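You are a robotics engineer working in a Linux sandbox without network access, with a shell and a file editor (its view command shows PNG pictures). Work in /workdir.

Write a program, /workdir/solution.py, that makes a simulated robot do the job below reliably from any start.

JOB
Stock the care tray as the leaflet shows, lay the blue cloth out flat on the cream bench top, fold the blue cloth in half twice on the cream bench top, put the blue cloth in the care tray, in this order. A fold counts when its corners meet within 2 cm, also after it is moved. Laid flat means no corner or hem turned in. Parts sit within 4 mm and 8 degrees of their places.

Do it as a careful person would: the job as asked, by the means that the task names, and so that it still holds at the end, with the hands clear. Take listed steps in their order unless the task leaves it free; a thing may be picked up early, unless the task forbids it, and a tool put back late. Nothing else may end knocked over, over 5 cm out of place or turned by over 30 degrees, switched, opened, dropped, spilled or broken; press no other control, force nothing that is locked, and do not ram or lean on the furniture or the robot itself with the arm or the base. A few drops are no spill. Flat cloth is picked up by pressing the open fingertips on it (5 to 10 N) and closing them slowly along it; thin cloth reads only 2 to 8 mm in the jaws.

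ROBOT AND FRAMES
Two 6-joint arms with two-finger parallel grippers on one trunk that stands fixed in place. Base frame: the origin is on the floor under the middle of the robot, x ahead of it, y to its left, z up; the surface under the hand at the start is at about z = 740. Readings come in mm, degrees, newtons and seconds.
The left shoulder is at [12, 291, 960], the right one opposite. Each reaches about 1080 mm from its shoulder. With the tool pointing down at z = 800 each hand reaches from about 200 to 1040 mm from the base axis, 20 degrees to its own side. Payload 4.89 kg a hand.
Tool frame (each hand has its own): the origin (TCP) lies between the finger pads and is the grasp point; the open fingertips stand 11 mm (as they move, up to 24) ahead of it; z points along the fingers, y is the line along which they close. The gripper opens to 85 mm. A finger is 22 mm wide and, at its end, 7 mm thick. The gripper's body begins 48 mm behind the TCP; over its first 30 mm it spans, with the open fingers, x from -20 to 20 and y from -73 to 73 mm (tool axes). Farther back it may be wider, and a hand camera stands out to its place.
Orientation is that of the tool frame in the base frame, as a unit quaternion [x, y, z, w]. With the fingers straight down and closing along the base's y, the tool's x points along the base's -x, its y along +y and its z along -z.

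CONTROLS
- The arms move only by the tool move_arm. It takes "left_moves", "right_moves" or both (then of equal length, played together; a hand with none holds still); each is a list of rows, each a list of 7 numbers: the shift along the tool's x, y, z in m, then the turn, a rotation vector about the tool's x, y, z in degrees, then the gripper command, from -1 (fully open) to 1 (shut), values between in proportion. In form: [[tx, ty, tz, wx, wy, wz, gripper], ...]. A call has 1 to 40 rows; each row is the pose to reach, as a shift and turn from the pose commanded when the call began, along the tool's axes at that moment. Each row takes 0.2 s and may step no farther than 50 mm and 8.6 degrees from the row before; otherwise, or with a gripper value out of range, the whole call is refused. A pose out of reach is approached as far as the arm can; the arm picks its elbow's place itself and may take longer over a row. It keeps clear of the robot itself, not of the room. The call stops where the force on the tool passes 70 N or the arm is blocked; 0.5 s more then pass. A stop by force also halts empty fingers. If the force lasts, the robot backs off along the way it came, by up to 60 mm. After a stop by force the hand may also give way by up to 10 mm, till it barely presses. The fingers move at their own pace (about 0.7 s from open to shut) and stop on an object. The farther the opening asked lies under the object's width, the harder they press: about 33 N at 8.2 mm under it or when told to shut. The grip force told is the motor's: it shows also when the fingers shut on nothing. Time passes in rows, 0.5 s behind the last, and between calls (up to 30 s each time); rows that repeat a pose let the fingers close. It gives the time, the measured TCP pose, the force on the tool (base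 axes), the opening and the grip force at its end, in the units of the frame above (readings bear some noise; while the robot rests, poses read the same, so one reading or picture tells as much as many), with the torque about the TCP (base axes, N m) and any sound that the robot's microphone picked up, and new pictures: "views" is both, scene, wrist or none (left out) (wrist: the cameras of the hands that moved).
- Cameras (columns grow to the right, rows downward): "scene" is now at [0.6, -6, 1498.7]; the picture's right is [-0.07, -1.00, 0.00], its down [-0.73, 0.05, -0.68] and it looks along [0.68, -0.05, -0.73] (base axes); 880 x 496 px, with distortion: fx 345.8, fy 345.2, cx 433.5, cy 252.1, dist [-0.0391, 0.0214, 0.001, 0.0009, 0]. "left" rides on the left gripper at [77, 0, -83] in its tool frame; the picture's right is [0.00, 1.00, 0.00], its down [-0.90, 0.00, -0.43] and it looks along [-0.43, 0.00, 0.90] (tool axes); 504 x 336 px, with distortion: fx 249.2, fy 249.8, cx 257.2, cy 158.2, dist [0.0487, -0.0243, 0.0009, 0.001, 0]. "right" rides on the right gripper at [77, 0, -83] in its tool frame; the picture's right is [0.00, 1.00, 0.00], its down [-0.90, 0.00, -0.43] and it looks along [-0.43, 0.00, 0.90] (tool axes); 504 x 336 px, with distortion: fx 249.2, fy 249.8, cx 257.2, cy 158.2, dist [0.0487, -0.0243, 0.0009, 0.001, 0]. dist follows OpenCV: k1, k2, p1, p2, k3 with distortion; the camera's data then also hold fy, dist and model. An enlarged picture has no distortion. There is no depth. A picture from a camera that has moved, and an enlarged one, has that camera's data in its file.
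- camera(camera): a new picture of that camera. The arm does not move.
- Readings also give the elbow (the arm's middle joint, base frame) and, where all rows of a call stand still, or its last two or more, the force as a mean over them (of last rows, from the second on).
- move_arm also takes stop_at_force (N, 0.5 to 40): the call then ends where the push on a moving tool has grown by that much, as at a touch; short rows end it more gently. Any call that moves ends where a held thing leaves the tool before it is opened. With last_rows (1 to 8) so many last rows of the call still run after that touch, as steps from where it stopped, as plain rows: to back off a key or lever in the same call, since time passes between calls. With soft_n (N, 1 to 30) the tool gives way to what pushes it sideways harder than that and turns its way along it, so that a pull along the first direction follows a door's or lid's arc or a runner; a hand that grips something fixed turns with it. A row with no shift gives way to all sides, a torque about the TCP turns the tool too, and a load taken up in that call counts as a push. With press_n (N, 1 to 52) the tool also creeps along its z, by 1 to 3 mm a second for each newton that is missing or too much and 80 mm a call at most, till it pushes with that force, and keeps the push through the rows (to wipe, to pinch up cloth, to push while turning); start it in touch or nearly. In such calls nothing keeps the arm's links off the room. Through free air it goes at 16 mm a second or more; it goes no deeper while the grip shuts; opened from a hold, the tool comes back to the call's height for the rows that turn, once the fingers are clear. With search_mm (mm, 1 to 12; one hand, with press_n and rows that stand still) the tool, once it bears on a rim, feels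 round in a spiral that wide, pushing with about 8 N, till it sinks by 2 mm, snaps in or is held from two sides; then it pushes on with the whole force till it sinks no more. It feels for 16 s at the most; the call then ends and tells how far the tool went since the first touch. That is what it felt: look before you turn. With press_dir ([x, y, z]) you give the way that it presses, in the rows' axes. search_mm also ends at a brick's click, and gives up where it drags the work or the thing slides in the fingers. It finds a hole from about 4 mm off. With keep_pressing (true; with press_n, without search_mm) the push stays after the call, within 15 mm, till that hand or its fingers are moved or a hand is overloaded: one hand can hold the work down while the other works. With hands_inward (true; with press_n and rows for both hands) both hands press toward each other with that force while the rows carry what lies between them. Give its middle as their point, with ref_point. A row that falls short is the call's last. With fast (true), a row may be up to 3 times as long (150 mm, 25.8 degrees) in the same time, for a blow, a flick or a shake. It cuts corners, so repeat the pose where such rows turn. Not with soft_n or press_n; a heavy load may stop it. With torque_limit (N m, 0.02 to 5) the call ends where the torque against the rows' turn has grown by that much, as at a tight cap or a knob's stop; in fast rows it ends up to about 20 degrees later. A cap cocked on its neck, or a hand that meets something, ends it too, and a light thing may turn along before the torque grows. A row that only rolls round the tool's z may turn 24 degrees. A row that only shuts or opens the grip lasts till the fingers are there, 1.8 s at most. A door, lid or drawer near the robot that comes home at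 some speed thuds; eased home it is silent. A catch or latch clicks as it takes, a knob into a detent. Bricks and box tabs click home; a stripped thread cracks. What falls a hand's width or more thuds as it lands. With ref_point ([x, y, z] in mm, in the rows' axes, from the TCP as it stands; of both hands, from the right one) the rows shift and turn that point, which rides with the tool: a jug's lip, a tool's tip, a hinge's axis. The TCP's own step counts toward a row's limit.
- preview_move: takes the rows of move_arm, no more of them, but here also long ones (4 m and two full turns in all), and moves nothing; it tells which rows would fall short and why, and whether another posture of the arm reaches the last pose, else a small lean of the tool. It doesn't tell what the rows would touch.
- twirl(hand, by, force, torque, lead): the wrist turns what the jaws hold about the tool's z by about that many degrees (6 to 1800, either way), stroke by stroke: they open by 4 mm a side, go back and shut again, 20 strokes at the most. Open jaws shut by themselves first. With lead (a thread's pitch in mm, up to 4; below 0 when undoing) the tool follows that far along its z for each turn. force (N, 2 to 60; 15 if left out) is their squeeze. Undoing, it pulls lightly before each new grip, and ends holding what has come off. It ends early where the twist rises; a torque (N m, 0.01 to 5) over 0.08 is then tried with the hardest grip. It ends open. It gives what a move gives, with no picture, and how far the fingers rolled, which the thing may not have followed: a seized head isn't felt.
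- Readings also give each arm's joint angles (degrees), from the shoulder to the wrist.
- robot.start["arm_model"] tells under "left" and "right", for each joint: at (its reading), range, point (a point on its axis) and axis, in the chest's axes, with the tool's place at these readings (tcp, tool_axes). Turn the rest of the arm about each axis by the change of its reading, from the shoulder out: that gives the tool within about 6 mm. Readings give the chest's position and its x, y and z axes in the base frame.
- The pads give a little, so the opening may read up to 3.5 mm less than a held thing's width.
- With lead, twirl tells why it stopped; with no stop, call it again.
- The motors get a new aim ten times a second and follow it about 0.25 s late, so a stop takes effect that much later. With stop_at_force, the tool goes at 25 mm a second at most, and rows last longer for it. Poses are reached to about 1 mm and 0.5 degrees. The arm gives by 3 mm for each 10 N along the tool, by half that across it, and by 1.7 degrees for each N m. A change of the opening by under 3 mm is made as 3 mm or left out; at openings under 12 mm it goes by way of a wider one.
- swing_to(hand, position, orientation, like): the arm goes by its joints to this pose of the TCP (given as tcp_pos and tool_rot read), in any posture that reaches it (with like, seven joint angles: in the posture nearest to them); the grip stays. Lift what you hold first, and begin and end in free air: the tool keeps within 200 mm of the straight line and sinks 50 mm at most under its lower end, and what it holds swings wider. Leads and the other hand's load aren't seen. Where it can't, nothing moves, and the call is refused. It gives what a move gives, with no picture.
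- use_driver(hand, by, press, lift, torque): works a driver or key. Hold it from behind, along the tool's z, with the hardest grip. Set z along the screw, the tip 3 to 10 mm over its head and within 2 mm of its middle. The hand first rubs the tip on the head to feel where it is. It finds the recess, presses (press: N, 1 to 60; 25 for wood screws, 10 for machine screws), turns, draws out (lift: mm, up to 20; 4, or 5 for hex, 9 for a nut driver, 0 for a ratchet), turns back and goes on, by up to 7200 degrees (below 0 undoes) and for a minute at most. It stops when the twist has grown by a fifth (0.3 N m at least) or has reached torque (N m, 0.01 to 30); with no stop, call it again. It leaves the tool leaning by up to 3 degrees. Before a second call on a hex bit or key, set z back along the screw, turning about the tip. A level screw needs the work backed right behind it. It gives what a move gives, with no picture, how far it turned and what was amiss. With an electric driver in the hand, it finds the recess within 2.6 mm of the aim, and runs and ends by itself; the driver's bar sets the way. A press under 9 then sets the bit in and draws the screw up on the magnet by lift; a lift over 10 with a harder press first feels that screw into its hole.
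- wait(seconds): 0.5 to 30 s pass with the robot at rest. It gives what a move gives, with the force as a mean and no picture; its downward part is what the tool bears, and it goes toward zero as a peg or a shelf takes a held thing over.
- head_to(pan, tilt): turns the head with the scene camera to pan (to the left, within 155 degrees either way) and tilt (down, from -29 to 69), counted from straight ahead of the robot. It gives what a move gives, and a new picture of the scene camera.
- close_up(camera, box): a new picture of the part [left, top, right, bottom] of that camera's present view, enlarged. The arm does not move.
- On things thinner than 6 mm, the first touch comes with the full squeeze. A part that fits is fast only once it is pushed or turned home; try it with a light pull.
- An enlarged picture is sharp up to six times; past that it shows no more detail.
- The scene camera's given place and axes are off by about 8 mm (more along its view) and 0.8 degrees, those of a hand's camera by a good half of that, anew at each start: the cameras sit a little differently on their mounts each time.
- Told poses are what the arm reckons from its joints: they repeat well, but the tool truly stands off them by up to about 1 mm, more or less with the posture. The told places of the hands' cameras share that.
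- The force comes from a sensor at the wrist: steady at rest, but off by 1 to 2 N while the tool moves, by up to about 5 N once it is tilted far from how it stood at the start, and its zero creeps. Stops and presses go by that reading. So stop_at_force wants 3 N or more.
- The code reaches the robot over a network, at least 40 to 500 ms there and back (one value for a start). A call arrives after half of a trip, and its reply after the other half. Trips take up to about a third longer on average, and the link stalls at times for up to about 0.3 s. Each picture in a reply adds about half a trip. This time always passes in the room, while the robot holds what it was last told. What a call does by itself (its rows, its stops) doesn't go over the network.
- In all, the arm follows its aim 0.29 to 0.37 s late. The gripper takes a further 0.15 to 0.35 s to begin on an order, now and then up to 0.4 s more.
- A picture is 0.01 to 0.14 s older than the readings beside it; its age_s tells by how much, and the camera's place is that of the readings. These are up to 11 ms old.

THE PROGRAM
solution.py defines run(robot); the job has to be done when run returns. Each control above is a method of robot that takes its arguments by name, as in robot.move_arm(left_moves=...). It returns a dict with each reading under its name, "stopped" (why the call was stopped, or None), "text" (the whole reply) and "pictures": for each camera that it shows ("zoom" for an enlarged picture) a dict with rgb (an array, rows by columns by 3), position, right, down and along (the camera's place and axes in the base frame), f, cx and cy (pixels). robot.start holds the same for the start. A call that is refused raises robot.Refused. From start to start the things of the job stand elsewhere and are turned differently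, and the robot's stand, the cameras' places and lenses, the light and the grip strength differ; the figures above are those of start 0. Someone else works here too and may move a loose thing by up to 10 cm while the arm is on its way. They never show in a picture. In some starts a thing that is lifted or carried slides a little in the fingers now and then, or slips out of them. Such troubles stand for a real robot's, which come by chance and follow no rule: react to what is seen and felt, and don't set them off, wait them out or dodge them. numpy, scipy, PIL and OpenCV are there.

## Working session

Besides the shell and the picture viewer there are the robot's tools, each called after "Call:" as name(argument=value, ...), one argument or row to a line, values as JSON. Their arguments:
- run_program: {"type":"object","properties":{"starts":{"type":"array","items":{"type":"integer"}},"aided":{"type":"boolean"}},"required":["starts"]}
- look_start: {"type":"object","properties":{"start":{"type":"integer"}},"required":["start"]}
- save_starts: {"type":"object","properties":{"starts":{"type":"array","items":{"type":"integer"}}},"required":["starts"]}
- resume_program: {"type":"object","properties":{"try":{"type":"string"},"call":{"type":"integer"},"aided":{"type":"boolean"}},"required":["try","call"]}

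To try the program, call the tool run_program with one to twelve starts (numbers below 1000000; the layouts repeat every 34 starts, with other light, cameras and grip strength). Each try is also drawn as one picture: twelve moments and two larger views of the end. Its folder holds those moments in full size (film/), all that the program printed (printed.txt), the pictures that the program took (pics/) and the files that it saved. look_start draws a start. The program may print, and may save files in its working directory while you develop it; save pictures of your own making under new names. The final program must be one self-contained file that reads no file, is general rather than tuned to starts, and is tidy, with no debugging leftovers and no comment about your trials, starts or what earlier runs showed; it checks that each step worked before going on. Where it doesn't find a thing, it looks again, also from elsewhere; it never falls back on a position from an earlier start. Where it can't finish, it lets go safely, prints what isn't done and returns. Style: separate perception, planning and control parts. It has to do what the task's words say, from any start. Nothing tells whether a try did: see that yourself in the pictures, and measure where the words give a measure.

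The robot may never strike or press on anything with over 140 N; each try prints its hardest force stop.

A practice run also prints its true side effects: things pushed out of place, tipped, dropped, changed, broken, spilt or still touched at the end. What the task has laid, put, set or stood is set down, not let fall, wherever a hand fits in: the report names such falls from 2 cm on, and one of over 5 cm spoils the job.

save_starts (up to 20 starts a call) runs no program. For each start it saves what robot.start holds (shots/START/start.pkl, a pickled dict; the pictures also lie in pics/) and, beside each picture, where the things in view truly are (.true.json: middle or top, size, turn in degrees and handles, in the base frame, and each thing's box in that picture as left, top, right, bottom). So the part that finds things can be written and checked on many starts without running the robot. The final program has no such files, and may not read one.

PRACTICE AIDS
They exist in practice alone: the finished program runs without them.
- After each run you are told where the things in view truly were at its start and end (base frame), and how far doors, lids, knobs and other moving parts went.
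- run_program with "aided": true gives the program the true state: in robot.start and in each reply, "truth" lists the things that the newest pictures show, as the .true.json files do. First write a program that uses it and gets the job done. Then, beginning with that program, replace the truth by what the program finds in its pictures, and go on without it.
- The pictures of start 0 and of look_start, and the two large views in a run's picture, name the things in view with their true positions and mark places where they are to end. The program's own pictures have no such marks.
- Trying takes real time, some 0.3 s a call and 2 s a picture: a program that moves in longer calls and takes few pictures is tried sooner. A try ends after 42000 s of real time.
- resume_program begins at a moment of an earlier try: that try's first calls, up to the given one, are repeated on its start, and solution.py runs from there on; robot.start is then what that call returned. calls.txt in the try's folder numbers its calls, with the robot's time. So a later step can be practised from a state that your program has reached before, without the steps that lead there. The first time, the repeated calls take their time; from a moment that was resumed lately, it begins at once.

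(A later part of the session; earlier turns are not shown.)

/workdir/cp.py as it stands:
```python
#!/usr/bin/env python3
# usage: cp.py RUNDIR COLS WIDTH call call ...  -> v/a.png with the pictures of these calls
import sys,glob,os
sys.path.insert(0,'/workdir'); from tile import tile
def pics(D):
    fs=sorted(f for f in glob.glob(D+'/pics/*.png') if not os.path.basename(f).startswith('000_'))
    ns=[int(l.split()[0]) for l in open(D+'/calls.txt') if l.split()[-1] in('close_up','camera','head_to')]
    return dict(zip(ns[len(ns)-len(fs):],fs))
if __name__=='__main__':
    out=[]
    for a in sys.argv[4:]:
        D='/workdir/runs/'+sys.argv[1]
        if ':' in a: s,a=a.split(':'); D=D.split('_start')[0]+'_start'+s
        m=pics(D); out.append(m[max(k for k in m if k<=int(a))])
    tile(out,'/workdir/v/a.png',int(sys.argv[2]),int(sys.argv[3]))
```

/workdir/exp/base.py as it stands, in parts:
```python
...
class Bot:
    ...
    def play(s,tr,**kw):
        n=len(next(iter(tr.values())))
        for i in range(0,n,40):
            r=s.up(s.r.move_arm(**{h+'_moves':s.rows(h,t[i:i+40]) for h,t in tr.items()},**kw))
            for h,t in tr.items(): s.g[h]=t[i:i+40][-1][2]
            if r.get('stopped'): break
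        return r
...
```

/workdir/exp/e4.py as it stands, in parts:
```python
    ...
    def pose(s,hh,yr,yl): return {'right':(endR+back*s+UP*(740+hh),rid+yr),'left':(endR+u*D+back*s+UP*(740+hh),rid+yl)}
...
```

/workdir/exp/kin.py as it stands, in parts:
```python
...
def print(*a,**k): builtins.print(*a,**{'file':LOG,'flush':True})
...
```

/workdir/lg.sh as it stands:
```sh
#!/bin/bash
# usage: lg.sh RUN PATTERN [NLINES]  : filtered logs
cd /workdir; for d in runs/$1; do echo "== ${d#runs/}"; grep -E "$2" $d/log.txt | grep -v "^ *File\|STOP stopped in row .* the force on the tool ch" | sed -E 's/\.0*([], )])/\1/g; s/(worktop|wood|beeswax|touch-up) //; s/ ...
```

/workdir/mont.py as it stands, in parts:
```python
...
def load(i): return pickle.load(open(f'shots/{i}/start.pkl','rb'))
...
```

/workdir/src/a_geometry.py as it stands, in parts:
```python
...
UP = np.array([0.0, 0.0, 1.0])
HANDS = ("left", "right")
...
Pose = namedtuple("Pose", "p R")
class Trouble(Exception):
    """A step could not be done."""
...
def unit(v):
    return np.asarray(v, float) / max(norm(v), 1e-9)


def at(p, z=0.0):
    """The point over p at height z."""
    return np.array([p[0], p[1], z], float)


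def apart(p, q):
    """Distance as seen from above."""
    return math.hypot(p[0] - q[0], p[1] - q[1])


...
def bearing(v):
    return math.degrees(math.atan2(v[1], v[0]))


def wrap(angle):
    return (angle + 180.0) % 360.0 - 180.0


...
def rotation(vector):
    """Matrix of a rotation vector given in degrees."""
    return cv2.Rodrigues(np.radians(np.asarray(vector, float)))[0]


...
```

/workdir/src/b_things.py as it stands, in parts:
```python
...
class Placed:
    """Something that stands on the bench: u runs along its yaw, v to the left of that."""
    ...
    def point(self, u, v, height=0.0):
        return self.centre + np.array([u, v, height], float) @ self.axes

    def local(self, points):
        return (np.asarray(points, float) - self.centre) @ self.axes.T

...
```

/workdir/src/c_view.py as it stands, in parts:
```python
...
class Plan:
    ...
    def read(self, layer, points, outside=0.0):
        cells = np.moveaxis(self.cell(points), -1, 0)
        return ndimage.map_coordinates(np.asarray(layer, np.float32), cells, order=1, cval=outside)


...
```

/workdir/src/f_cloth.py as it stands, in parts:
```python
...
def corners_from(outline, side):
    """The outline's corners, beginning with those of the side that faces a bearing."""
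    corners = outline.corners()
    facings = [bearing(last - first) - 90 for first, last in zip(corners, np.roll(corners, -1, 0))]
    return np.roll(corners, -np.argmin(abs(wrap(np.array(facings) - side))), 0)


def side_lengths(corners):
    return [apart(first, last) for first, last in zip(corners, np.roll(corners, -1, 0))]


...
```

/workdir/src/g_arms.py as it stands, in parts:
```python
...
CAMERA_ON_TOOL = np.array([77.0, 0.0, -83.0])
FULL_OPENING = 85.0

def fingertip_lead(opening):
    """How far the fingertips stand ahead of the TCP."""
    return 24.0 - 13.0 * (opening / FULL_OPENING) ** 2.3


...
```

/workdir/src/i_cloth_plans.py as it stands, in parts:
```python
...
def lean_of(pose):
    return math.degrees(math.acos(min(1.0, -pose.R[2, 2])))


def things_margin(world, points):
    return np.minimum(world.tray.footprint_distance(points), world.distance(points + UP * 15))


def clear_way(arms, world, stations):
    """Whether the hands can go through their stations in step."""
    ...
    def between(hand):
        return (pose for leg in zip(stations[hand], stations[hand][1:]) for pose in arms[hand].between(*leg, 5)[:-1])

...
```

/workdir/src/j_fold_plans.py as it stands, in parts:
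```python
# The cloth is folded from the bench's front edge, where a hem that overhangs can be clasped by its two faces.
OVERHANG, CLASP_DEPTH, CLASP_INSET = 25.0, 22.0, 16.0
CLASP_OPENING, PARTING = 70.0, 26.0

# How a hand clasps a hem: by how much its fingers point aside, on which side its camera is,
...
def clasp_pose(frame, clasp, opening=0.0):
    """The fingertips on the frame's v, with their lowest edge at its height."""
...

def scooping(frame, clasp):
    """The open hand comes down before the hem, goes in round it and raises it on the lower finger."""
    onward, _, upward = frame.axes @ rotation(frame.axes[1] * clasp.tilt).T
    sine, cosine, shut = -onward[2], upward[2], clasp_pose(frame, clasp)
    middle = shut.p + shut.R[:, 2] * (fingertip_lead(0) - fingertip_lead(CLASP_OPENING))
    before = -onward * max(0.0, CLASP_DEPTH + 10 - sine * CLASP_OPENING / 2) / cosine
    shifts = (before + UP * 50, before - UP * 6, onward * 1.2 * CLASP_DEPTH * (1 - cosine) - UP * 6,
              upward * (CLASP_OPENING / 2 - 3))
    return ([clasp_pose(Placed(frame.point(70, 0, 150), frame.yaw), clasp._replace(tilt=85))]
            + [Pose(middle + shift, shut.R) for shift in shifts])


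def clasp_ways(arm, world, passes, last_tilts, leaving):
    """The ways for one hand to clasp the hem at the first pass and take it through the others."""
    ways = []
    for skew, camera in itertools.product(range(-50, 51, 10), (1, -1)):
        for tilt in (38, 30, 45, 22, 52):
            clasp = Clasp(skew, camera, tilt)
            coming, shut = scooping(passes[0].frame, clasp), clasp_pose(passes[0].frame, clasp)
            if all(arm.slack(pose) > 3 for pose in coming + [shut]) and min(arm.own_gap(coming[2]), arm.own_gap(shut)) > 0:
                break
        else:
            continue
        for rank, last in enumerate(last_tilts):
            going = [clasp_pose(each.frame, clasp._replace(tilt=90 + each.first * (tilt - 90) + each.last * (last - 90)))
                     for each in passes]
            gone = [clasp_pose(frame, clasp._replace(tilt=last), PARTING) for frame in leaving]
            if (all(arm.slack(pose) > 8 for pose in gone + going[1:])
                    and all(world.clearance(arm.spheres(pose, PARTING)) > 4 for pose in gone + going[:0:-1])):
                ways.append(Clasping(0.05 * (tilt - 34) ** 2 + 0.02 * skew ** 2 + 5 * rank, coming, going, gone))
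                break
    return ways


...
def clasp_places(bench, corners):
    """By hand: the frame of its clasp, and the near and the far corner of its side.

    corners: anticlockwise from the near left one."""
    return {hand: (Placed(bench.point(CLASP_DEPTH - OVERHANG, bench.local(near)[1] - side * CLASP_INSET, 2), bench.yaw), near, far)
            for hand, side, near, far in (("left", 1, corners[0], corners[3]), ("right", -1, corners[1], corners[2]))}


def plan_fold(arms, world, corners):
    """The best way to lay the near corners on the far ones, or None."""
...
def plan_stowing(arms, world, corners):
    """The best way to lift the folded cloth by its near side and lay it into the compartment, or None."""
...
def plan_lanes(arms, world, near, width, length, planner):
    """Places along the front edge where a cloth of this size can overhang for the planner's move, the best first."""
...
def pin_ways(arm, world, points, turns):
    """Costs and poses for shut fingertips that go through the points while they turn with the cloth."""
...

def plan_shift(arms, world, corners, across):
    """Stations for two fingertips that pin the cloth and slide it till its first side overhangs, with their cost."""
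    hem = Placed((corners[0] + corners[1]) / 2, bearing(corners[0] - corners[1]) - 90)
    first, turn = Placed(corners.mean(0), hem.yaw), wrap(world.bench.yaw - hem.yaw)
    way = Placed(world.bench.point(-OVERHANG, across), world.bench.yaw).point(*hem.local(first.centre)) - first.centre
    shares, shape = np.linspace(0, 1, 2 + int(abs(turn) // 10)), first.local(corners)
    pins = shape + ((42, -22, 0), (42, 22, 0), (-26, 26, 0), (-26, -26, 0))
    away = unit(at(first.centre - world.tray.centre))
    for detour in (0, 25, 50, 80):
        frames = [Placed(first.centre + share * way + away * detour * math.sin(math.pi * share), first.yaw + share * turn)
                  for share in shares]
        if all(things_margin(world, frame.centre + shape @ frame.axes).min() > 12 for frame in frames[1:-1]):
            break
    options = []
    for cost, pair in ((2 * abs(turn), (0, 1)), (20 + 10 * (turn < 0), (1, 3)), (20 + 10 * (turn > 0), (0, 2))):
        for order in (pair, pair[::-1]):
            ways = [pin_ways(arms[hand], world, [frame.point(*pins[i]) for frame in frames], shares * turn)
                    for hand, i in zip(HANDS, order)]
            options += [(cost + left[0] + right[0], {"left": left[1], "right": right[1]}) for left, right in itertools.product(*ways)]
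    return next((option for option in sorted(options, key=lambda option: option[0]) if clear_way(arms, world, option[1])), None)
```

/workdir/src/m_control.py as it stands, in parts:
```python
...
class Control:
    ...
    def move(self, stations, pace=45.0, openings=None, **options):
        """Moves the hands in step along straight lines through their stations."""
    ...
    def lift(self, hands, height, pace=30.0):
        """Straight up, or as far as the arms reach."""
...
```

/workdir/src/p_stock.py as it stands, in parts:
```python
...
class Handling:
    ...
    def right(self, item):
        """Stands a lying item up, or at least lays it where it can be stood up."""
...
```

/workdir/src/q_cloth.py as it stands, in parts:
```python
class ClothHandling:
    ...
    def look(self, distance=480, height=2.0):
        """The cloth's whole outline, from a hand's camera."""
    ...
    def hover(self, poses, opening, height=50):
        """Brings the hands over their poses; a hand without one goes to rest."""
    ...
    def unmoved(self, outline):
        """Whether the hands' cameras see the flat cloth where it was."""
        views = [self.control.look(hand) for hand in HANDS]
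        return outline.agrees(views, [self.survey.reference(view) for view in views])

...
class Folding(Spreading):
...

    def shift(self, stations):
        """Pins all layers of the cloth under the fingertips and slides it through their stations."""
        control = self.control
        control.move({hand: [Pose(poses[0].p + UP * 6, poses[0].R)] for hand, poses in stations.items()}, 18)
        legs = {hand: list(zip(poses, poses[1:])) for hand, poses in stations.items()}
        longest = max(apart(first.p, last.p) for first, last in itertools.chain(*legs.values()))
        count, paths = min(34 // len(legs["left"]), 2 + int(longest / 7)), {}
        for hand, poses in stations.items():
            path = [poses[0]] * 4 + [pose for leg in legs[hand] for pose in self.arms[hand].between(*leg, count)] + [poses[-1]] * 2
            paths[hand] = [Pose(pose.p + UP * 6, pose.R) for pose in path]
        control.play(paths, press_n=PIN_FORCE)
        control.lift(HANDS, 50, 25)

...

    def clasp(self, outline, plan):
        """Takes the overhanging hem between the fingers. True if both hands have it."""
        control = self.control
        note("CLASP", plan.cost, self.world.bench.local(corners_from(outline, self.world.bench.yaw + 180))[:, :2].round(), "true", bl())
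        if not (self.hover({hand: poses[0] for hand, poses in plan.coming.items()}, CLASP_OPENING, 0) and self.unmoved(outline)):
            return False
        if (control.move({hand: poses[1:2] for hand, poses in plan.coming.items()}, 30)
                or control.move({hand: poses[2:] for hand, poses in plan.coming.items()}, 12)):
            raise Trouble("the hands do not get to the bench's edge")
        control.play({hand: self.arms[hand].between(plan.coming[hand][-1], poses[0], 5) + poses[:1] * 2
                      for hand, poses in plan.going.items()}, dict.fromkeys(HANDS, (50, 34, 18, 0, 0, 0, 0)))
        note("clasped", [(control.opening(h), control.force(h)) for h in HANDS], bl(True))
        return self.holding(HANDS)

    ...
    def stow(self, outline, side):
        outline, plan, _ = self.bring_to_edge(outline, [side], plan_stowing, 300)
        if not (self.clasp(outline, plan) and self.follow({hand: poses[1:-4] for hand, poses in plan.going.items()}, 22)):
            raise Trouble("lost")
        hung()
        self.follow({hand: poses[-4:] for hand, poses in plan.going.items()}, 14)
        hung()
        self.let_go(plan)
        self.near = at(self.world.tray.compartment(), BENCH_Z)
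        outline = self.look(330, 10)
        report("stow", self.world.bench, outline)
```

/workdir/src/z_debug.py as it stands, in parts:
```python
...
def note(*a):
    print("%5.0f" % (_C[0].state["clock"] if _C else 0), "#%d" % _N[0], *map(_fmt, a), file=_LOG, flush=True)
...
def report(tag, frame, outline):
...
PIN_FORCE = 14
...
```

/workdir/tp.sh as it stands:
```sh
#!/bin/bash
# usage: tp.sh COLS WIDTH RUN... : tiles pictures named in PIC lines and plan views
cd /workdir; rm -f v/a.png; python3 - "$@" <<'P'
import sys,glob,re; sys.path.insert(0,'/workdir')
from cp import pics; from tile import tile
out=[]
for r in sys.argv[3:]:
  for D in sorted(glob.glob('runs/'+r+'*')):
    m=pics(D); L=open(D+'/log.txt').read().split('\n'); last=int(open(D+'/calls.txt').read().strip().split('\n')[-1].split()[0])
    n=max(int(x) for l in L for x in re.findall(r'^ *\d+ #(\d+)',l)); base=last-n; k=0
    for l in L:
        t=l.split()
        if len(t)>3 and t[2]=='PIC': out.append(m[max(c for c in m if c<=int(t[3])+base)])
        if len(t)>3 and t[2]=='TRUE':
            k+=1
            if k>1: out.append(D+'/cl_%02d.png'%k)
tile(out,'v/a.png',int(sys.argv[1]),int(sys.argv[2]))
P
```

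```bash
cd /workdir; W=230 ./lg.sh '052_*' '.' | grep -v "TRUE\|agrees"; ./tp.sh 5 380 052
```

```text
== 052_start10
435 #7 FACT 1.01 0.98 sides [285,283,289,291] skew -11.2 blunt [5,2,2,1]
435 #7 SMOOTH -45.6
456 #18 FACT 1.01 0.99 sides [288,286,286,292] skew -10.3 blunt [5,4,1,1]
456 #18 FLAT
456 #18 SHIFT 149.8 22 ((0 0) (0 0))
482 #29 FACT 0.99 0.97 sides [290,285,277,286] skew 9.05 blunt [4,5,2,3]
482 #29 edge 23 [-2.8,176.8,-0] 0.13 [0.3,0.4]
482 #29 GAP shifted ((278 [278,4,6]) (290 [-5,290,3])) sil [290,280,291,292] [285,277,286,290] 3.87 0.99
482 #29 SHIFT 179.8 4.84 ((0 0) (0 0))
501 #40 FACT 0.96 0.93 sides [277,283,274,279] skew 8.42 blunt [4,6,3,9]
501 #40 edge 23 [0,195.3,0] 0.01 [0.2,0.3]
501 #40 GAP shifted ((278 [277,8,25]) (284 [283,11,25])) sil [289,275,289,279] [283,274,279,277] 4.05 0.96
501 #40 SHIFT 179.9 1.43 ((0 0) (0 0))
520 #51 FACT 0.91 0.90 sides [263,283,257,281] skew 8.10 blunt [3,6,4,7]
520 #51 edge 24 [-0.1,196,0] -0.03 [0.2,0.3]
520 #51 GAP shifted ((262 [259,7,38]) (271 [268,8,39])) sil [290,261,288,263] [283,257,281,263] 7.58 0.91
520 #51 SHIFT 179.9 2.63 ((0 0) (0 0))
538 #62 FACT 0.84 0.83 sides [241,285,232,285] skew 13.5 blunt [5,6,3,2]
538 #62 edge 24 [-0.3,186.1,-0] 0.02 [0.2,0.3]
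538 #62 GAP shifted ((237 [229,10,60]) (254 [248,12,54])) sil [290,237,288,249] [285,232,285,241] 7.51 0.84
538 #62 SHIFT 179.9 2.53 ((0 0) (0 0))
557 #73 tray wrong 1
557 #73 edge 26 [0.4,190.8,0] 0.02 [0.2,0.3]
557 #73 GAP shifted ((223 [208,18,79]) (234 [222,13,74])) sil [291,220,287,230] [286,214,284,220] 6.66 0.78
557 #73 Traceback (most recent call last):
o, _ = f.fold(o, [b.yaw + 150, b.yaw + 210], 480)
~~~~~~^^^^^^^^^^^^^^^^^^^^^^^^^^^^^^^^^^^^
outline, plan, turned = self.bring_to_edge(outline, sides, plan_fold, distance)
~~~~~~~~~~~~~~~~~~^^^^^^^^^^^^^^^^^^^^^^^^^^^^^^^^^^^^^
raise Trouble("the cloth does not stay at the bench's edge")
<run_path>.Trouble: the cloth does not stay at the bench's edge
```

View /workdir/v/a.png

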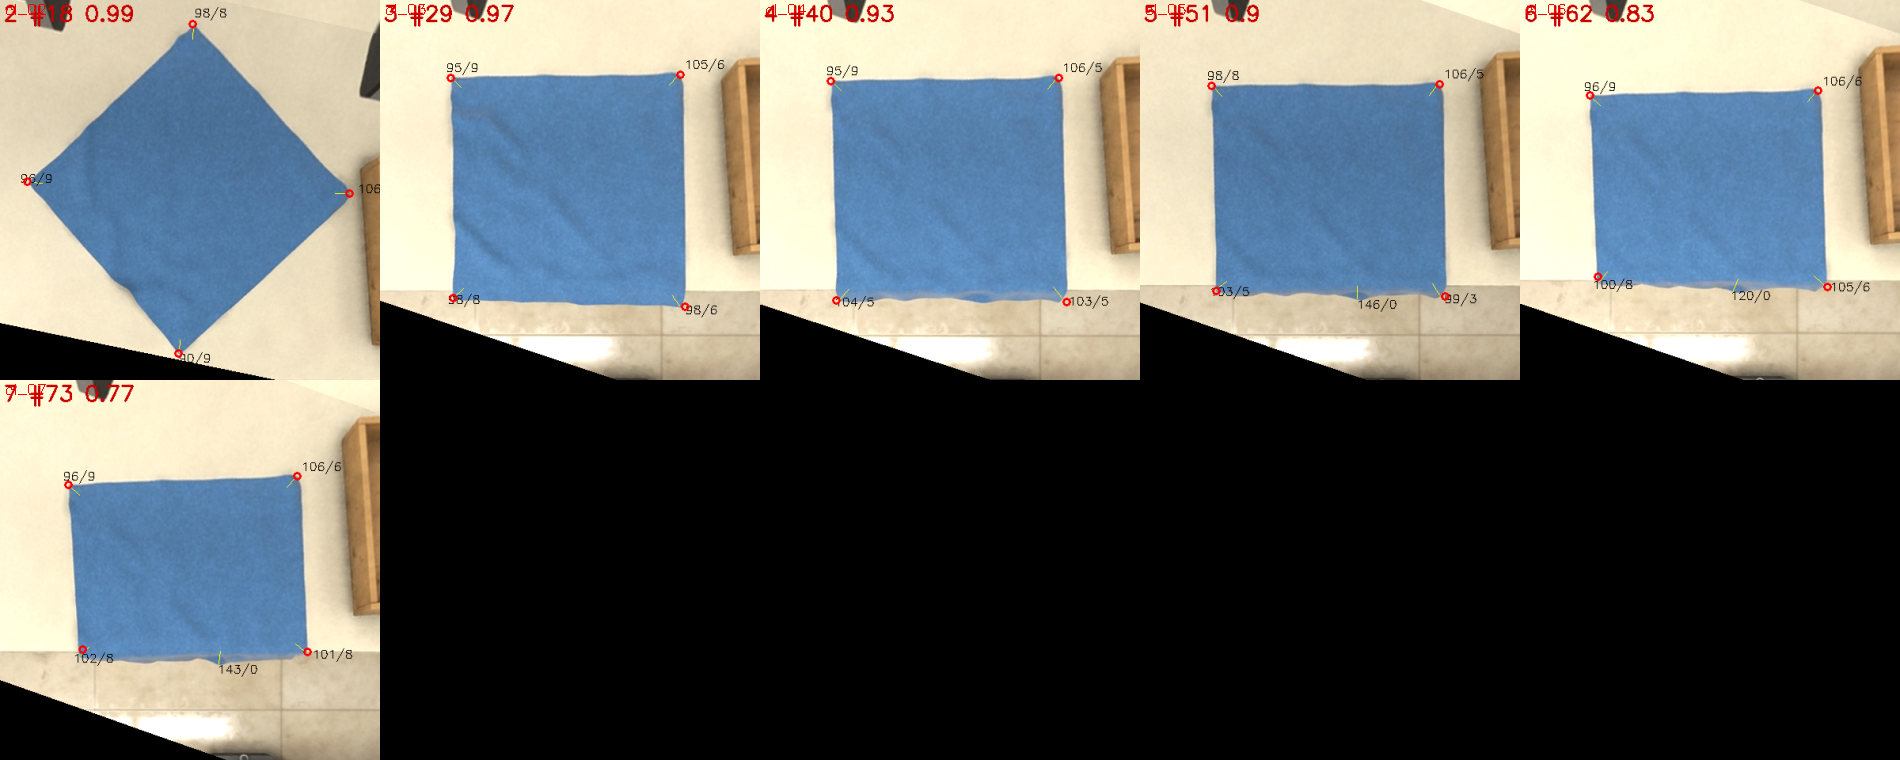

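```bash
cd /workdir && W=230 ./lg.sh '052_*' 'TRUE'; python3 -c "
import pickle; c=pickle.load(open('runs/046_start10/cal.pkl','rb')); print(c[2][0])"; grep -n "def watch_tray" -A32 src/p_stock.py
```

```text
== 052_start10
435 #7 TRUE 0.98 [[507,284,741],[722,483,741],[921,279,746],[718,77,741]]
456 #18 TRUE 0.99 [[513,275,742],[730,466,741],[929,257,743],[715,59,741]]
482 #29 TRUE 0.97 [[459,92,731],[470,385,738],[748,388,744],[752,98,741]]
501 #40 TRUE 0.93 [[464,87,716],[466,378,719],[743,385,744],[747,97,741]]
520 #51 TRUE 0.90 [[465,89,702],[472,378,706],[731,384,744],[733,96,741]]
538 #62 TRUE 0.83 [[470,85,687],[483,375,684],[712,385,744],[718,97,741]]
557 #73 TRUE 0.77 [[478,89,667],[481,373,665],[689,391,744],[700,102,741]]
(array([481.21816546,  49.99952404, 740.        ]), -0.25)
163:    def watch_tray(self, view):
164-        """Finds the stocked tray anew if the view shows that it has been moved. True if it had to."""
165-        control, world = self.control, self.world
166-        if tray_unmoved(view, self.reference(view), world.tray):
167-            return False
168-        control.rest()
169-        self.find_tray()
170-        hand = self.overlook(world.tray.centre, 420, (-8, -25))
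171-        if hand:
172-            above = control.look(hand)
173-            world.tray = match_border(above, self.reference(above), world.tray)
174-        t = truth("care tray"); note("TRAY ANEW", world.tray.centre, world.tray.yaw, t and (t["centre"], t["yaw"]))
175-        return True
176-
177-
178-class Handling:
179-    """Takes, carries and puts down the items."""
180-
181-    def __init__(self, control, survey):
182-        self.control, self.survey, self.world = control, survey, control.world
183-        self.skin, self.last_seen = None, {}
184-
185-    def take(self, hand, item, pose_for):
186-        """Grips an item, measured once more from over it; pose_for gives the hand's pose for the item."""
187-        control, kind = self.control, item.kind
188-        pose = pose_for(item)
189-        rise = max(kind.height * item.axis[2] + item.foot[2] - pose.p[2], 0) + 45
190-        if control.travel(hand, Pose(pose.p + UP * rise, pose.R), open_for(kind)):
191-            return False
192-        del self.world.items[kind]
193-        self.last_seen[kind] = item.foot
194-        _, seen, _ = self.survey.measure(hand, item, 20)
195-        if not seen or apart(seen.foot, item.foot) > 12:
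```

```bash
cd /workdir && python3 - <<'P'
p='src/j_fold_plans.py'; s=open(p).read()
s=s.replace('''OVERHANG, CLASP_DEPTH, CLASP_INSET = 25.0, 22.0, 16.0
CLASP_OPENING, PARTING = 70.0, 26.0
''','''OVERHANG, EDGE_GAP, CLASP_INSET, PARTING = 27.0, 3.0, 16.0, 26.0
''').replace("CLASP_DEPTH - OVERHANG","-EDGE_GAP")
old=s[s.index('def scooping'):s.index('def clasp_ways')]
s=s.replace(old,'''def scooping(frame, clasp):
    """The open hand comes down before the hem, reaches under it however it droops, and raises it on the lower finger."""
    shut, upward = clasp_pose(frame, clasp), rotation(frame.axes[1] * clasp.tilt) @ UP
    raised = shut.p + shut.R[:, 2] * (fingertip_lead(0) - fingertip_lead(FULL_OPENING)) + upward * FULL_OPENING / 2
    shifts = ((-OVERHANG - 6, 0, 20), (-OVERHANG - 3, 0, -40), (-1, 0, -49), (-6, 0, -22), (0, 0, 0))
    return ([clasp_pose(Placed(frame.point(70, 0, 150), frame.yaw), clasp._replace(tilt=85))]
            + [Pose(raised + shift @ frame.axes, shut.R) for shift in shifts])


''').replace("CLASP_OPENING","FULL_OPENING")
old=s[s.index('def plan_shift'):]
s=s.replace(old,'''def plan_pinning(arms, world, tracks, turns):
    """The cost and the stations for two fingertips that follow one of the pairs of tracks, each given with its cost."""
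    options = []
    for cost, pair in tracks:
        for order in (pair, pair[::-1]):
            ways = [pin_ways(arms[hand], world, points, turns) for hand, points in zip(HANDS, order)]
            options += [(cost + left[0] + right[0], {"left": left[1], "right": right[1]}) for left, right in itertools.product(*ways)]
    return next((option for option in sorted(options, key=lambda option: option[0]) if clear_way(arms, world, option[1])), None)


def pin_places(corners):
    axes = Placed(corners[0], bearing(corners[0] - corners[1]) - 90).axes
    return corners + ((39, -20, 0), (39, 20, 0), (-21, 21, 0), (-21, -21, 0)) @ axes


def plan_shift(arms, world, corners, across):
    """A pinning that slides and turns the cloth till its first side lies along the front edge, or None."""
    hem = Placed((corners[0] + corners[1]) / 2, bearing(corners[0] - corners[1]) - 90)
    first, turn = Placed(corners.mean(0), hem.yaw), wrap(world.bench.yaw - hem.yaw)
    way = Placed(world.bench.point(12, across), world.bench.yaw).point(*hem.local(first.centre)) - first.centre
    shares, shape = np.linspace(0, 1, 2 + int(abs(turn) // 10)), first.local(corners)
    away = unit(at(first.centre - world.tray.centre))
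    for detour in (0, 25, 50, 80):
        frames = [Placed(first.centre + share * way + away * detour * math.sin(math.pi * share), first.yaw + share * turn)
                  for share in shares]
        for frame in frames[1:-1]:
            frame.centre += world.bench.axes[0] * max(0, 6 - world.bench.local(frame.centre + shape @ frame.axes)[:, 0].min())
        if all(things_margin(world, frame.centre + shape @ frame.axes).min() > 12 for frame in frames[1:-1]):
            break
    tracks = [[frame.point(*pin) for frame in frames] for pin in first.local(pin_places(corners))]
    return plan_pinning(arms, world, ((2 * abs(turn), tracks[:2]), (20 + 10 * (turn < 0), tracks[1::2]),
                                      (20 + 10 * (turn > 0), tracks[::2])), shares * turn)


def plan_pull(arms, world, corners):
    """A pinning that pulls the first side straight out over the front edge, or None."""
    pulls = world.bench.local(corners[:2])[:, 0] + OVERHANG + 2.5
    tracks = [[pin, pin - pull * world.bench.axes[0]] for pin, pull in zip(pin_places(corners), pulls)]
    return plan_pinning(arms, world, [(0, tracks)], (0, 0))
''')
open(p,'w').write(s)
p='src/q_cloth.py'; s=open(p).read()
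old=s[s.index('    def shift(self'):s.index('    def clasp(self')]
s=s.replace(old,'''    def shift(self, outline, stations):
        """Pins all layers of the cloth under the fingertips and slides it. False if it was left as it lay."""
        control = self.control
        if not (self.hover({hand: poses[0] for hand, poses in stations.items()}, 0.0) and self.unmoved(outline)):
            return False
        control.move({hand: [Pose(poses[0].p + UP * 6, poses[0].R)] for hand, poses in stations.items()}, 18)
        legs = {hand: list(zip(poses, poses[1:])) for hand, poses in stations.items()}
        longest = max(apart(first.p, last.p) for first, last in itertools.chain(*legs.values()))
        count, paths = min(34 // len(legs["left"]), 2 + int(longest / 7)), {}
        for hand, poses in stations.items():
            path = [poses[0]] * 4 + [pose for leg in legs[hand] for pose in self.arms[hand].between(*leg, count)] + [poses[-1]] * 2
            paths[hand] = [Pose(pose.p + UP * 6, pose.R) for pose in path]
        control.play(paths, press_n=PIN_FORCE)
        note("SHIFT", [(lean_of(p[0]), lean_of(p[-1]), control.pose(h).p - p[-1].p) for h, p in stations.items()])
        control.lift(HANDS, 50, 25)
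        return True

    def bring_to_edge(self, outline, sides, planner, distance):
        """Slides the cloth till a side that faces one of the bearings overhangs.

        Returns its outline, its corners as if none of them drooped, and by how much it was turned."""
        arms, world, lanes, turned = self.arms, self.world, None, 0.0
        for _ in range(5):
            choices = [corners_from(outline, side) for side in sides]
            insets = world.bench.local(choices[0][:2])[:, 0]
            if lanes and abs(insets - 12).max() < 20:
                pulled = choices[0] - np.outer(insets[[0, 1, 1, 0]] + OVERHANG, world.bench.axes[0])
                pull = planner(arms, world, pulled) and plan_pull(arms, world, choices[0])
                if pull and self.shift(outline, pull[1]):
                    outline = self.look(distance)
                    return outline, np.vstack([pulled[:2], corners_from(outline, sides[0])[2:]]), turned
                lanes = lanes[1:] + lanes[:1]
            lanes = lanes or plan_lanes(arms, world, outline.centre, *side_lengths(choices[0])[:2], planner)
            shifts = [(plan_shift(arms, world, corners, lanes[0]), side) for corners, side in zip(choices, sides)] if lanes else []
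            if not any(shift for shift, _ in shifts):
                raise Trouble("the cloth cannot be slid to the bench's edge")
            (_, stations), side = min((each for each in shifts if each[0]), key=lambda each: each[0][0])
            if self.shift(outline, stations):
                sides, turned = [world.bench.yaw + 180], turned + wrap(world.bench.yaw + 180 - side)
                self.near = world.bench.point(apart(*choices[0][1:3]) / 2, lanes[0])
            outline = self.look(distance)
            report("shifted", world.bench, outline)
        raise Trouble("the cloth does not stay at the bench's edge")

''').replace("CLASP_OPENING","FULL_OPENING")
s=s.replace('''        outline, plan, turned = self.bring_to_edge(outline, sides, plan_fold, distance)
        corners = corners_from(outline, self.world.bench.yaw + 180)
''','''        outline, corners, turned = self.bring_to_edge(outline, sides, plan_fold, distance)
        plan = plan_fold(self.arms, self.world, corners)
''').replace('''        outline, plan, _ = self.bring_to_edge(outline, [side], plan_stowing, 300)
''','''        outline, corners, _ = self.bring_to_edge(outline, [side], plan_stowing, 300)
        plan = plan_stowing(self.arms, self.world, corners)
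''')
open(p,'w').write(s)
P
./res.sh g1 046_start10
```

```text
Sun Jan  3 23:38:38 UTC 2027
```

Call:
resume_program(
  try="046_start10",
  call=312,
  aided=true,
)

```text
start 10: the program ran to its end; ended at 709 s after 148 calls; force stops 0; side effects: none; picture: runs/053_start10/film.png
truly, at the start (base frame, mm): care tray middle [647.0, -115.0, 760.0], turned -86.0 degrees; worktop oil bottle middle [798.0, -370.0, 793.0], turned -179.0 degrees; wood soap bottle middle [849.0, -128.0, 789.0], turned 134.0 degrees; beeswax jar middle [635.0, -391.0, 766.0], turned -161.0 degrees; touch-up stick middle [869.0, -188.0, 775.0], turned -147.0 degrees; touch-up pen middle [809.0, -35.0, 776.0], turned -96.0 degrees; blue cloth middle [681.0, 215.0, 757.0], its own corners [[636.0, 325.0, 741.0], [649.0, 232.0, 746.0], [786.0, 138.0, 741.0], [610.0, 160.0, 741.0]], 25% lying open; cream bench top top [880.0, 50.0, 740.0], turned -90.0 degrees; care tray top [644.0, -70.0, 746.0], turned -86.0 degrees
truly, at the end (base frame, mm): care tray middle [647.0, -115.0, 760.0], turned -86.0 degrees; worktop oil bottle middle [731.0, -214.0, 799.0], turned -87.0 degrees; wood soap bottle middle [680.0, -218.0, 795.0], turned -82.0 degrees; beeswax jar middle [624.0, -222.0, 772.0], turned -84.0 degrees; touch-up stick middle [566.0, -201.0, 781.0], turned -177.0 degrees; touch-up pen middle [569.0, -252.0, 782.0], turned -76.0 degrees; blue cloth middle [618.0, -72.0, 751.0], its own corners [[568.0, -154.0, 754.0], [564.0, -121.0, 759.0], [545.0, -141.0, 751.0], [573.0, -99.0, 763.0]], 25% lying open; cream bench top top [880.0, 50.0, 740.0], turned -90.0 degrees; care tray top [644.0, -70.0, 746.0], turned -86.0 degrees
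```

```bash
cd /workdir; W=200 ./lg.sh '053_*' '.' | grep -v "TRUE\|agrees\|FACT"; ./tp.sh 6 320 053
```

```text
== 053_start10
435 #7 SMOOTH -45.6
457 #18 FLAT
477 #24 SHIFT ((0 0 [2.9,-0.1,0.8]) (0 0 [0.8,1.9,0.4]))
485 #29 edge 50 [-2.9,142.7,-0] 0.15 [0.2,0.3]
485 #29 GAP shifted ((275 [275,4,2]) (291 [-6,291,2])) sil [289,278,290,295] [286,273,290,293] 3.34 0.99
498 #35 SHIFT ((0 0 [2.8,-0.4,1.1]) (0 0 [2,1.6,0.7]))
505 #40 edge 12 [0.6,-4.5,0] -0.06 [0.2,0.2]
505 #40 CLASP 24.6 [[-1,331],[-4,45],[264,56],[257,342]] true [[-11,42,-27],[-6,332,-27],[259,345,3],[267,55,1]]
522 #48 clasped ((1.70 [0.3,0.3,0.3]) (1.70 [0,1.7,-0.9])) [[-6,42,12],[-1,322,6],[259,344,3],[262,53,1]]
526 #50 PIC 50 drift [1,-1,0] [[179,52,77],[173,328,68],[259,344,3],[263,53,1]]
526 #51 PIC 51 drift [-2.5,-2.5,0] [[179,52,77],[173,328,68],[259,344,3],[263,53,1]]
528 #53 down [[238,53,17],[232,330,10],[259,344,4],[265,53,1]]
540 #59 edge 15 [-0,9.8,-0] 0.06 [0.1,0.1]
540 #59 GAP fold ((24 [-10,-17,14]) (16 [-10,1,12])) sil [291,143,295,146] [292,137,301,129] 7.14 0.51
540 #59 at [[258,54,13],[249,326,17],[259,343,3],[268,53,1]]
558 #65 SHIFT ((0 0 [2.9,0.4,1.8]) (0 0 [0.7,0.5,0.7]))
566 #70 edge 35 [0.1,-26.8,0] -0.03 [0.2,3.6]
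566 #70 GAP shifted ((18 [-1,12,13]) (30 [-23,19,6])) sil [143,295,146,292] [137,296,136,290] 5.16 0.51
580 #76 SHIFT ((0 0 [2.3,-0.2,1.5]) (10 10 [3.9,2.4,0.8]))
589 #84 edge 26 [0.2,-4.4,-0] 0.01 [0.2,0.2]
589 #84 CLASP 13.9 [[-17,177],[-25,56],[266,36],[267,173]] true [[-31,55,5],[242,53,10],[267,35,4],[-2,40,-21]]
605 #92 clasped ((2.30 [0.1,1.6,2.2]) (2.30 [1.1,1.9,-0.9])) [[-27,59,27],[240,52,10],[267,35,4],[-1,42,1]]
609 #94 PIC 94 drift [1,-1,0] [[180,52,102],[241,52,10],[267,35,4],[177,35,65]]
609 #95 PIC 95 drift [-1,-1.5,0] [[180,52,102],[241,52,10],[267,35,4],[177,34,65]]
611 #97 down [[241,49,42],[246,44,11],[274,37,4],[234,33,6]]
623 #103 tray wrong 1
623 #103 GAP fold 45 [2,0,1,3] [[6,10,6],[-22,-0,11],[-36,-0,18]] sil [145,141,151,146] [130,142,148,154] 9.58 0.26
623 #103 at [[288,47,9],[260,37,14],[282,37,3],[246,37,21]]
641 #109 SHIFT ((0 0 [1.7,1.1,2.1]) (0 0 [1.8,0.7,2.3]))
648 #114 edge 38 [-0.1,48.8,0] -0.01 [0.1,0.2]
648 #114 GAP shifted 52 [2,0,1,3] [[9,-6,3],[12,23,11],[15,42,22]] sil [142,145,145,144] [144,139,145,141] 6.43 0.25
662 #120 SHIFT ((0 0 [2.3,-0.4,2.1]) (0 0 [1.7,0.8,2.5]))
671 #128 edge 34 [-0.2,88.7,-0] 0.04 [0.1,0.2]
671 #128 CLASP 20.1 [[-28,188],[-19,44],[115,50],[112,194]] true [[-19,43,-1],[-20,69,-6],[-12,48,-25],[-20,93,17]]
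688 #136 clasped ((3.60 [1.5,0.9,5.8]) (4 [0.9,2.4,2.2])) [[-13,45,17],[-12,78,18],[1,52,6],[-4,95,21]]
695 #139 PIC 139 hang [[0,-76,-10],[2,-42,-10],[-1,-68,-27],[5,-23,-16]]
698 #142 PIC 142 hang [[2,-76,-10],[4,-43,-10],[5,-67,-26],[11,-25,-12]]
709 #148 tray wrong 2
709 #148 edge 23 [0.3,13.8,0] 0.03 [0.1,0.2]
709 #148 GAP stow 56 [2,0,1,3] [[23,-13,3],[19,20,8],[28,42,12]] sil [144,144,142,158] [139,137,139,154] 10 0.26
```

View /workdir/v/a.png

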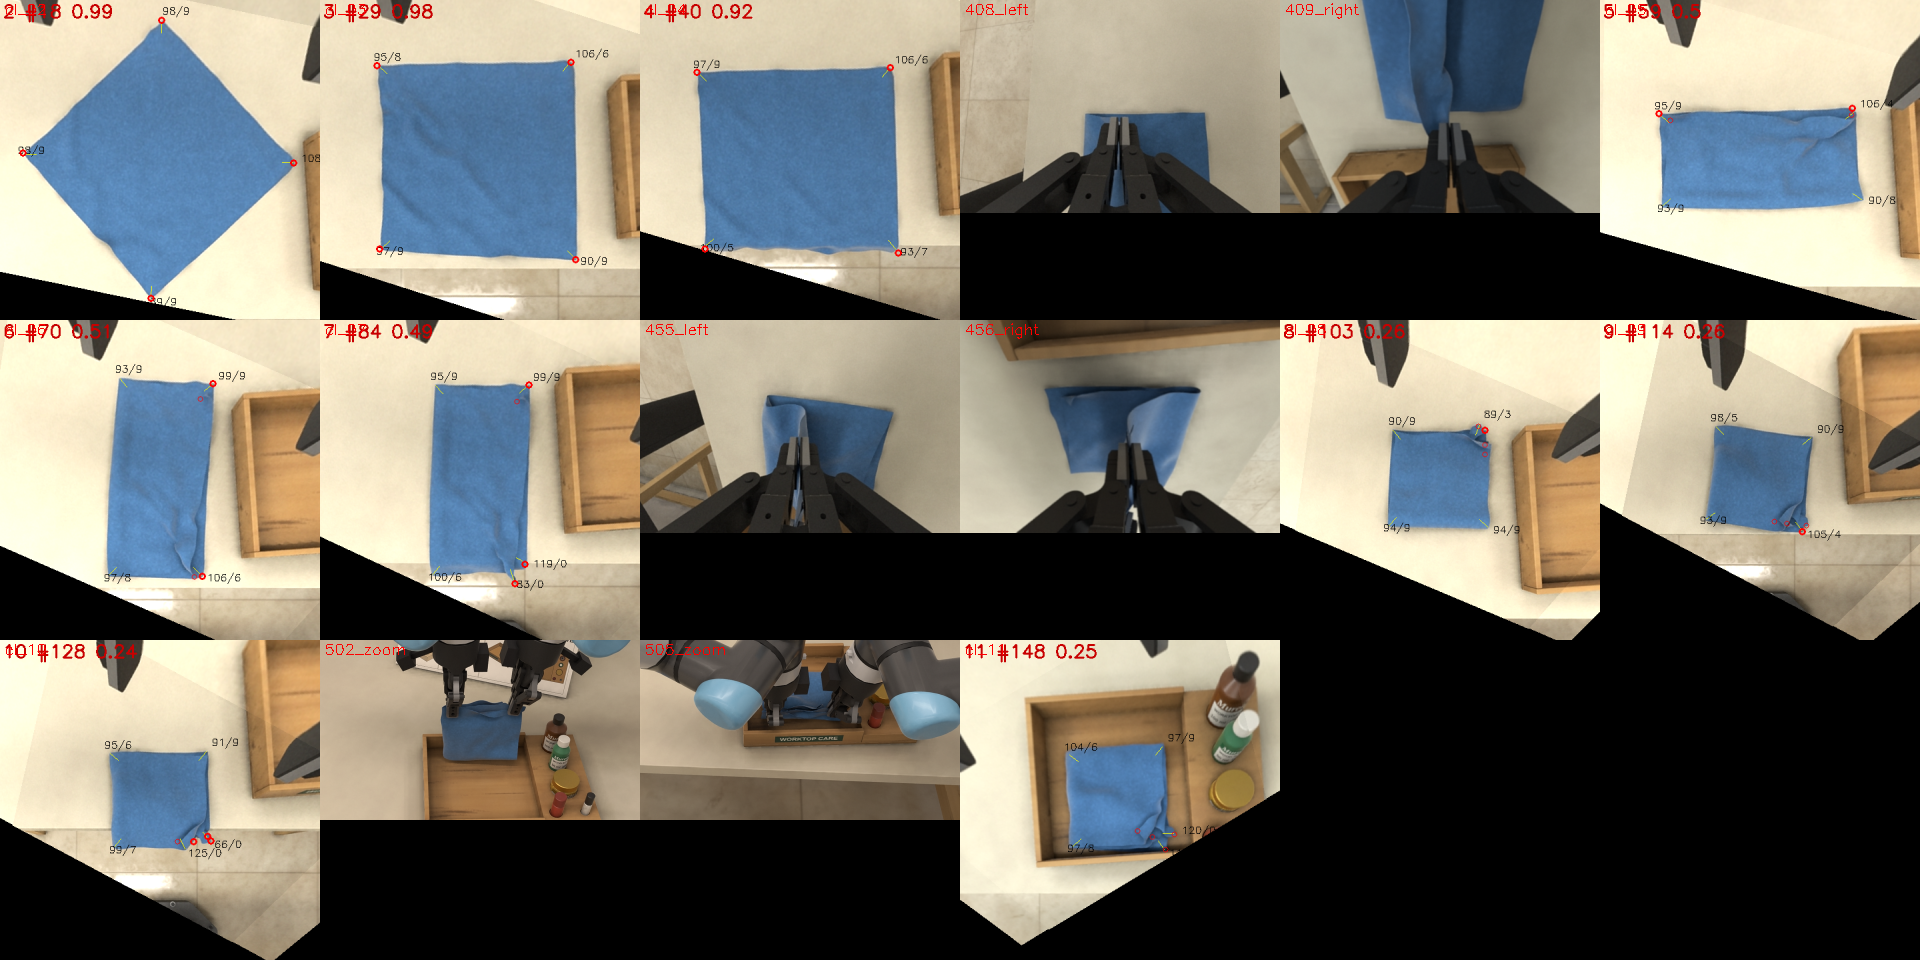

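```bash
cd /workdir && ls && wc -l src/* && cat mk.sh res.sh lg.sh && cat exp/g1.py exp/w1.py
```

```text
cl.py
cp.py
exp
last.sh
lg.sh
mk.sh
mont.py
old
p.py
pics
res.sh
runs
sh.py
shots
solution.py
src
start0
tile.py
tp.sh
tr.sh
v
xx.sh
    92 src/a_geometry.py
   136 src/b_things.py
   125 src/c_view.py
   229 src/d_room.py
   180 src/e_items.py
   179 src/f_cloth.py
   221 src/g_arms.py
   109 src/h_grasps.py
   301 src/i_cloth_plans.py
   184 src/j_fold_plans.py
   124 src/m_control.py
   429 src/p_stock.py
   352 src/q_cloth.py
   100 src/z_debug.py
  2761 total
#!/bin/bash
cd /workdir; cat src/[a-x]_*.py src/z_debug.py exp/$1.py > solution.py; python3 -c "exec(open('solution.py').read().replace('open(\"log.txt\"','open(\"/dev/null\"'))" && date
#!/bin/bash
# usage: res.sh NAME RUNDIR... : build solution.py for resuming; calibrations of all given runs are embedded
cd /workdir; N=$1; shift
python3 - "$@" > exp/_pre.py <<'P'
import sys,pickle,base64
out=[]
for r in sys.argv[1:]:
    s=int(r.split('_start')[1]); cal=pickle.load(open('runs/%s/cal.pkl'%r,'rb'))
    if len(cal)>3: st=cal[3]
    else:
        st=pickle.load(open('shots/%d/start.pkl'%s,'rb')); st={'arm_model':st['arm_model'],'chest position':st['chest position'],'pictures':{'scene':{'position':st['pictures']['scene']['position']}}}
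    out.append((cal[:3],st,cal[4] if len(cal)>4 else False))
print('import base64\nPRE=pickle.loads(base64.b64decode(%r))'%base64.b64encode(pickle.dumps(out)))
print('''
class Proxy:
    def __init__(self, robot, start): self._r, self.start = robot, start
    def __getattr__(self, k): return getattr(self._r, k)
def resumed(robot):
    T = robot.head_to(pan=-5, tilt=48)["truth"]
    c = [t for t in T if t["name"] == "care tray" and "centre" in t][0]
    (mounts, refs, pl), st, stocked = min(PRE, key=lambda e: apart(e[0][2][1][0], c["centre"]) * 0.1 + abs(wrap(e[0][2][1][1] - c["yaw"])))
    world = World(); control = Control(Proxy(robot, {**robot.start, **st}), world); survey = Survey(control); _N[0] = 1
    control.mounts, survey.references = mounts, refs
    world.bench, world.tray, world.leaflet = Bench(*pl[0]), Tray(at(c["centre"], BENCH_Z), c["yaw"]), Leaflet(*pl[2])
    control.rest(); T = control.call("camera", camera="scene")["truth"]
    for k in LEAFLET_ORDER:
        t = truth(k.name)
        if stocked: world.stocked.append(k)
        elif t: world.items[k] = Item(k, at(t["centre"], BENCH_Z), UP)
    return control, survey
''')
P
cat exp/_pre.py exp/$N.py > exp/_all.py; ./mk.sh _all
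#!/bin/bash
# usage: lg.sh RUN PATTERN [NLINES]  : filtered logs
cd /workdir; for d in runs/$1; do echo "== ${d#runs/}"; grep -E "$2" $d/log.txt | grep -v "^ *File\|STOP stopped in row .* the force on the tool ch" | sed -E 's/\.0*([], )])/\1/g; s/(worktop|wood|beeswax|touch-up) //; s/^ +//' | cut -c1-${W:-130} | tail -${3:-100}; done
def run(robot):
    try:
        control, survey = resumed(robot); f = Folding(control, survey)
        o = f.lay_flat(); b = f.world.bench
        o, _ = f.fold(o, [b.yaw + 150, b.yaw + 210], 480)
        o, turned = f.fold(o, [b.yaw + 90, b.yaw - 90], 400)
        f.stow(o, b.yaw + turned)
    except Exception:
        note(traceback.format_exc())
def run(robot):
    world = World(); control = Control(robot, world); survey = Survey(control)
    try:
        survey.first_look(); Stocking(control, survey).run(); save_cal(robot, control, survey); note("STOCKED")
        f = Folding(control, survey)
        o = f.lay_flat(); f.choose_site()
        r = f.fold_once(o); r = r and f.fold_again(*r); r = r and f.stow(*r)
        control.rest()
    except Exception:
        note(traceback.format_exc())
```

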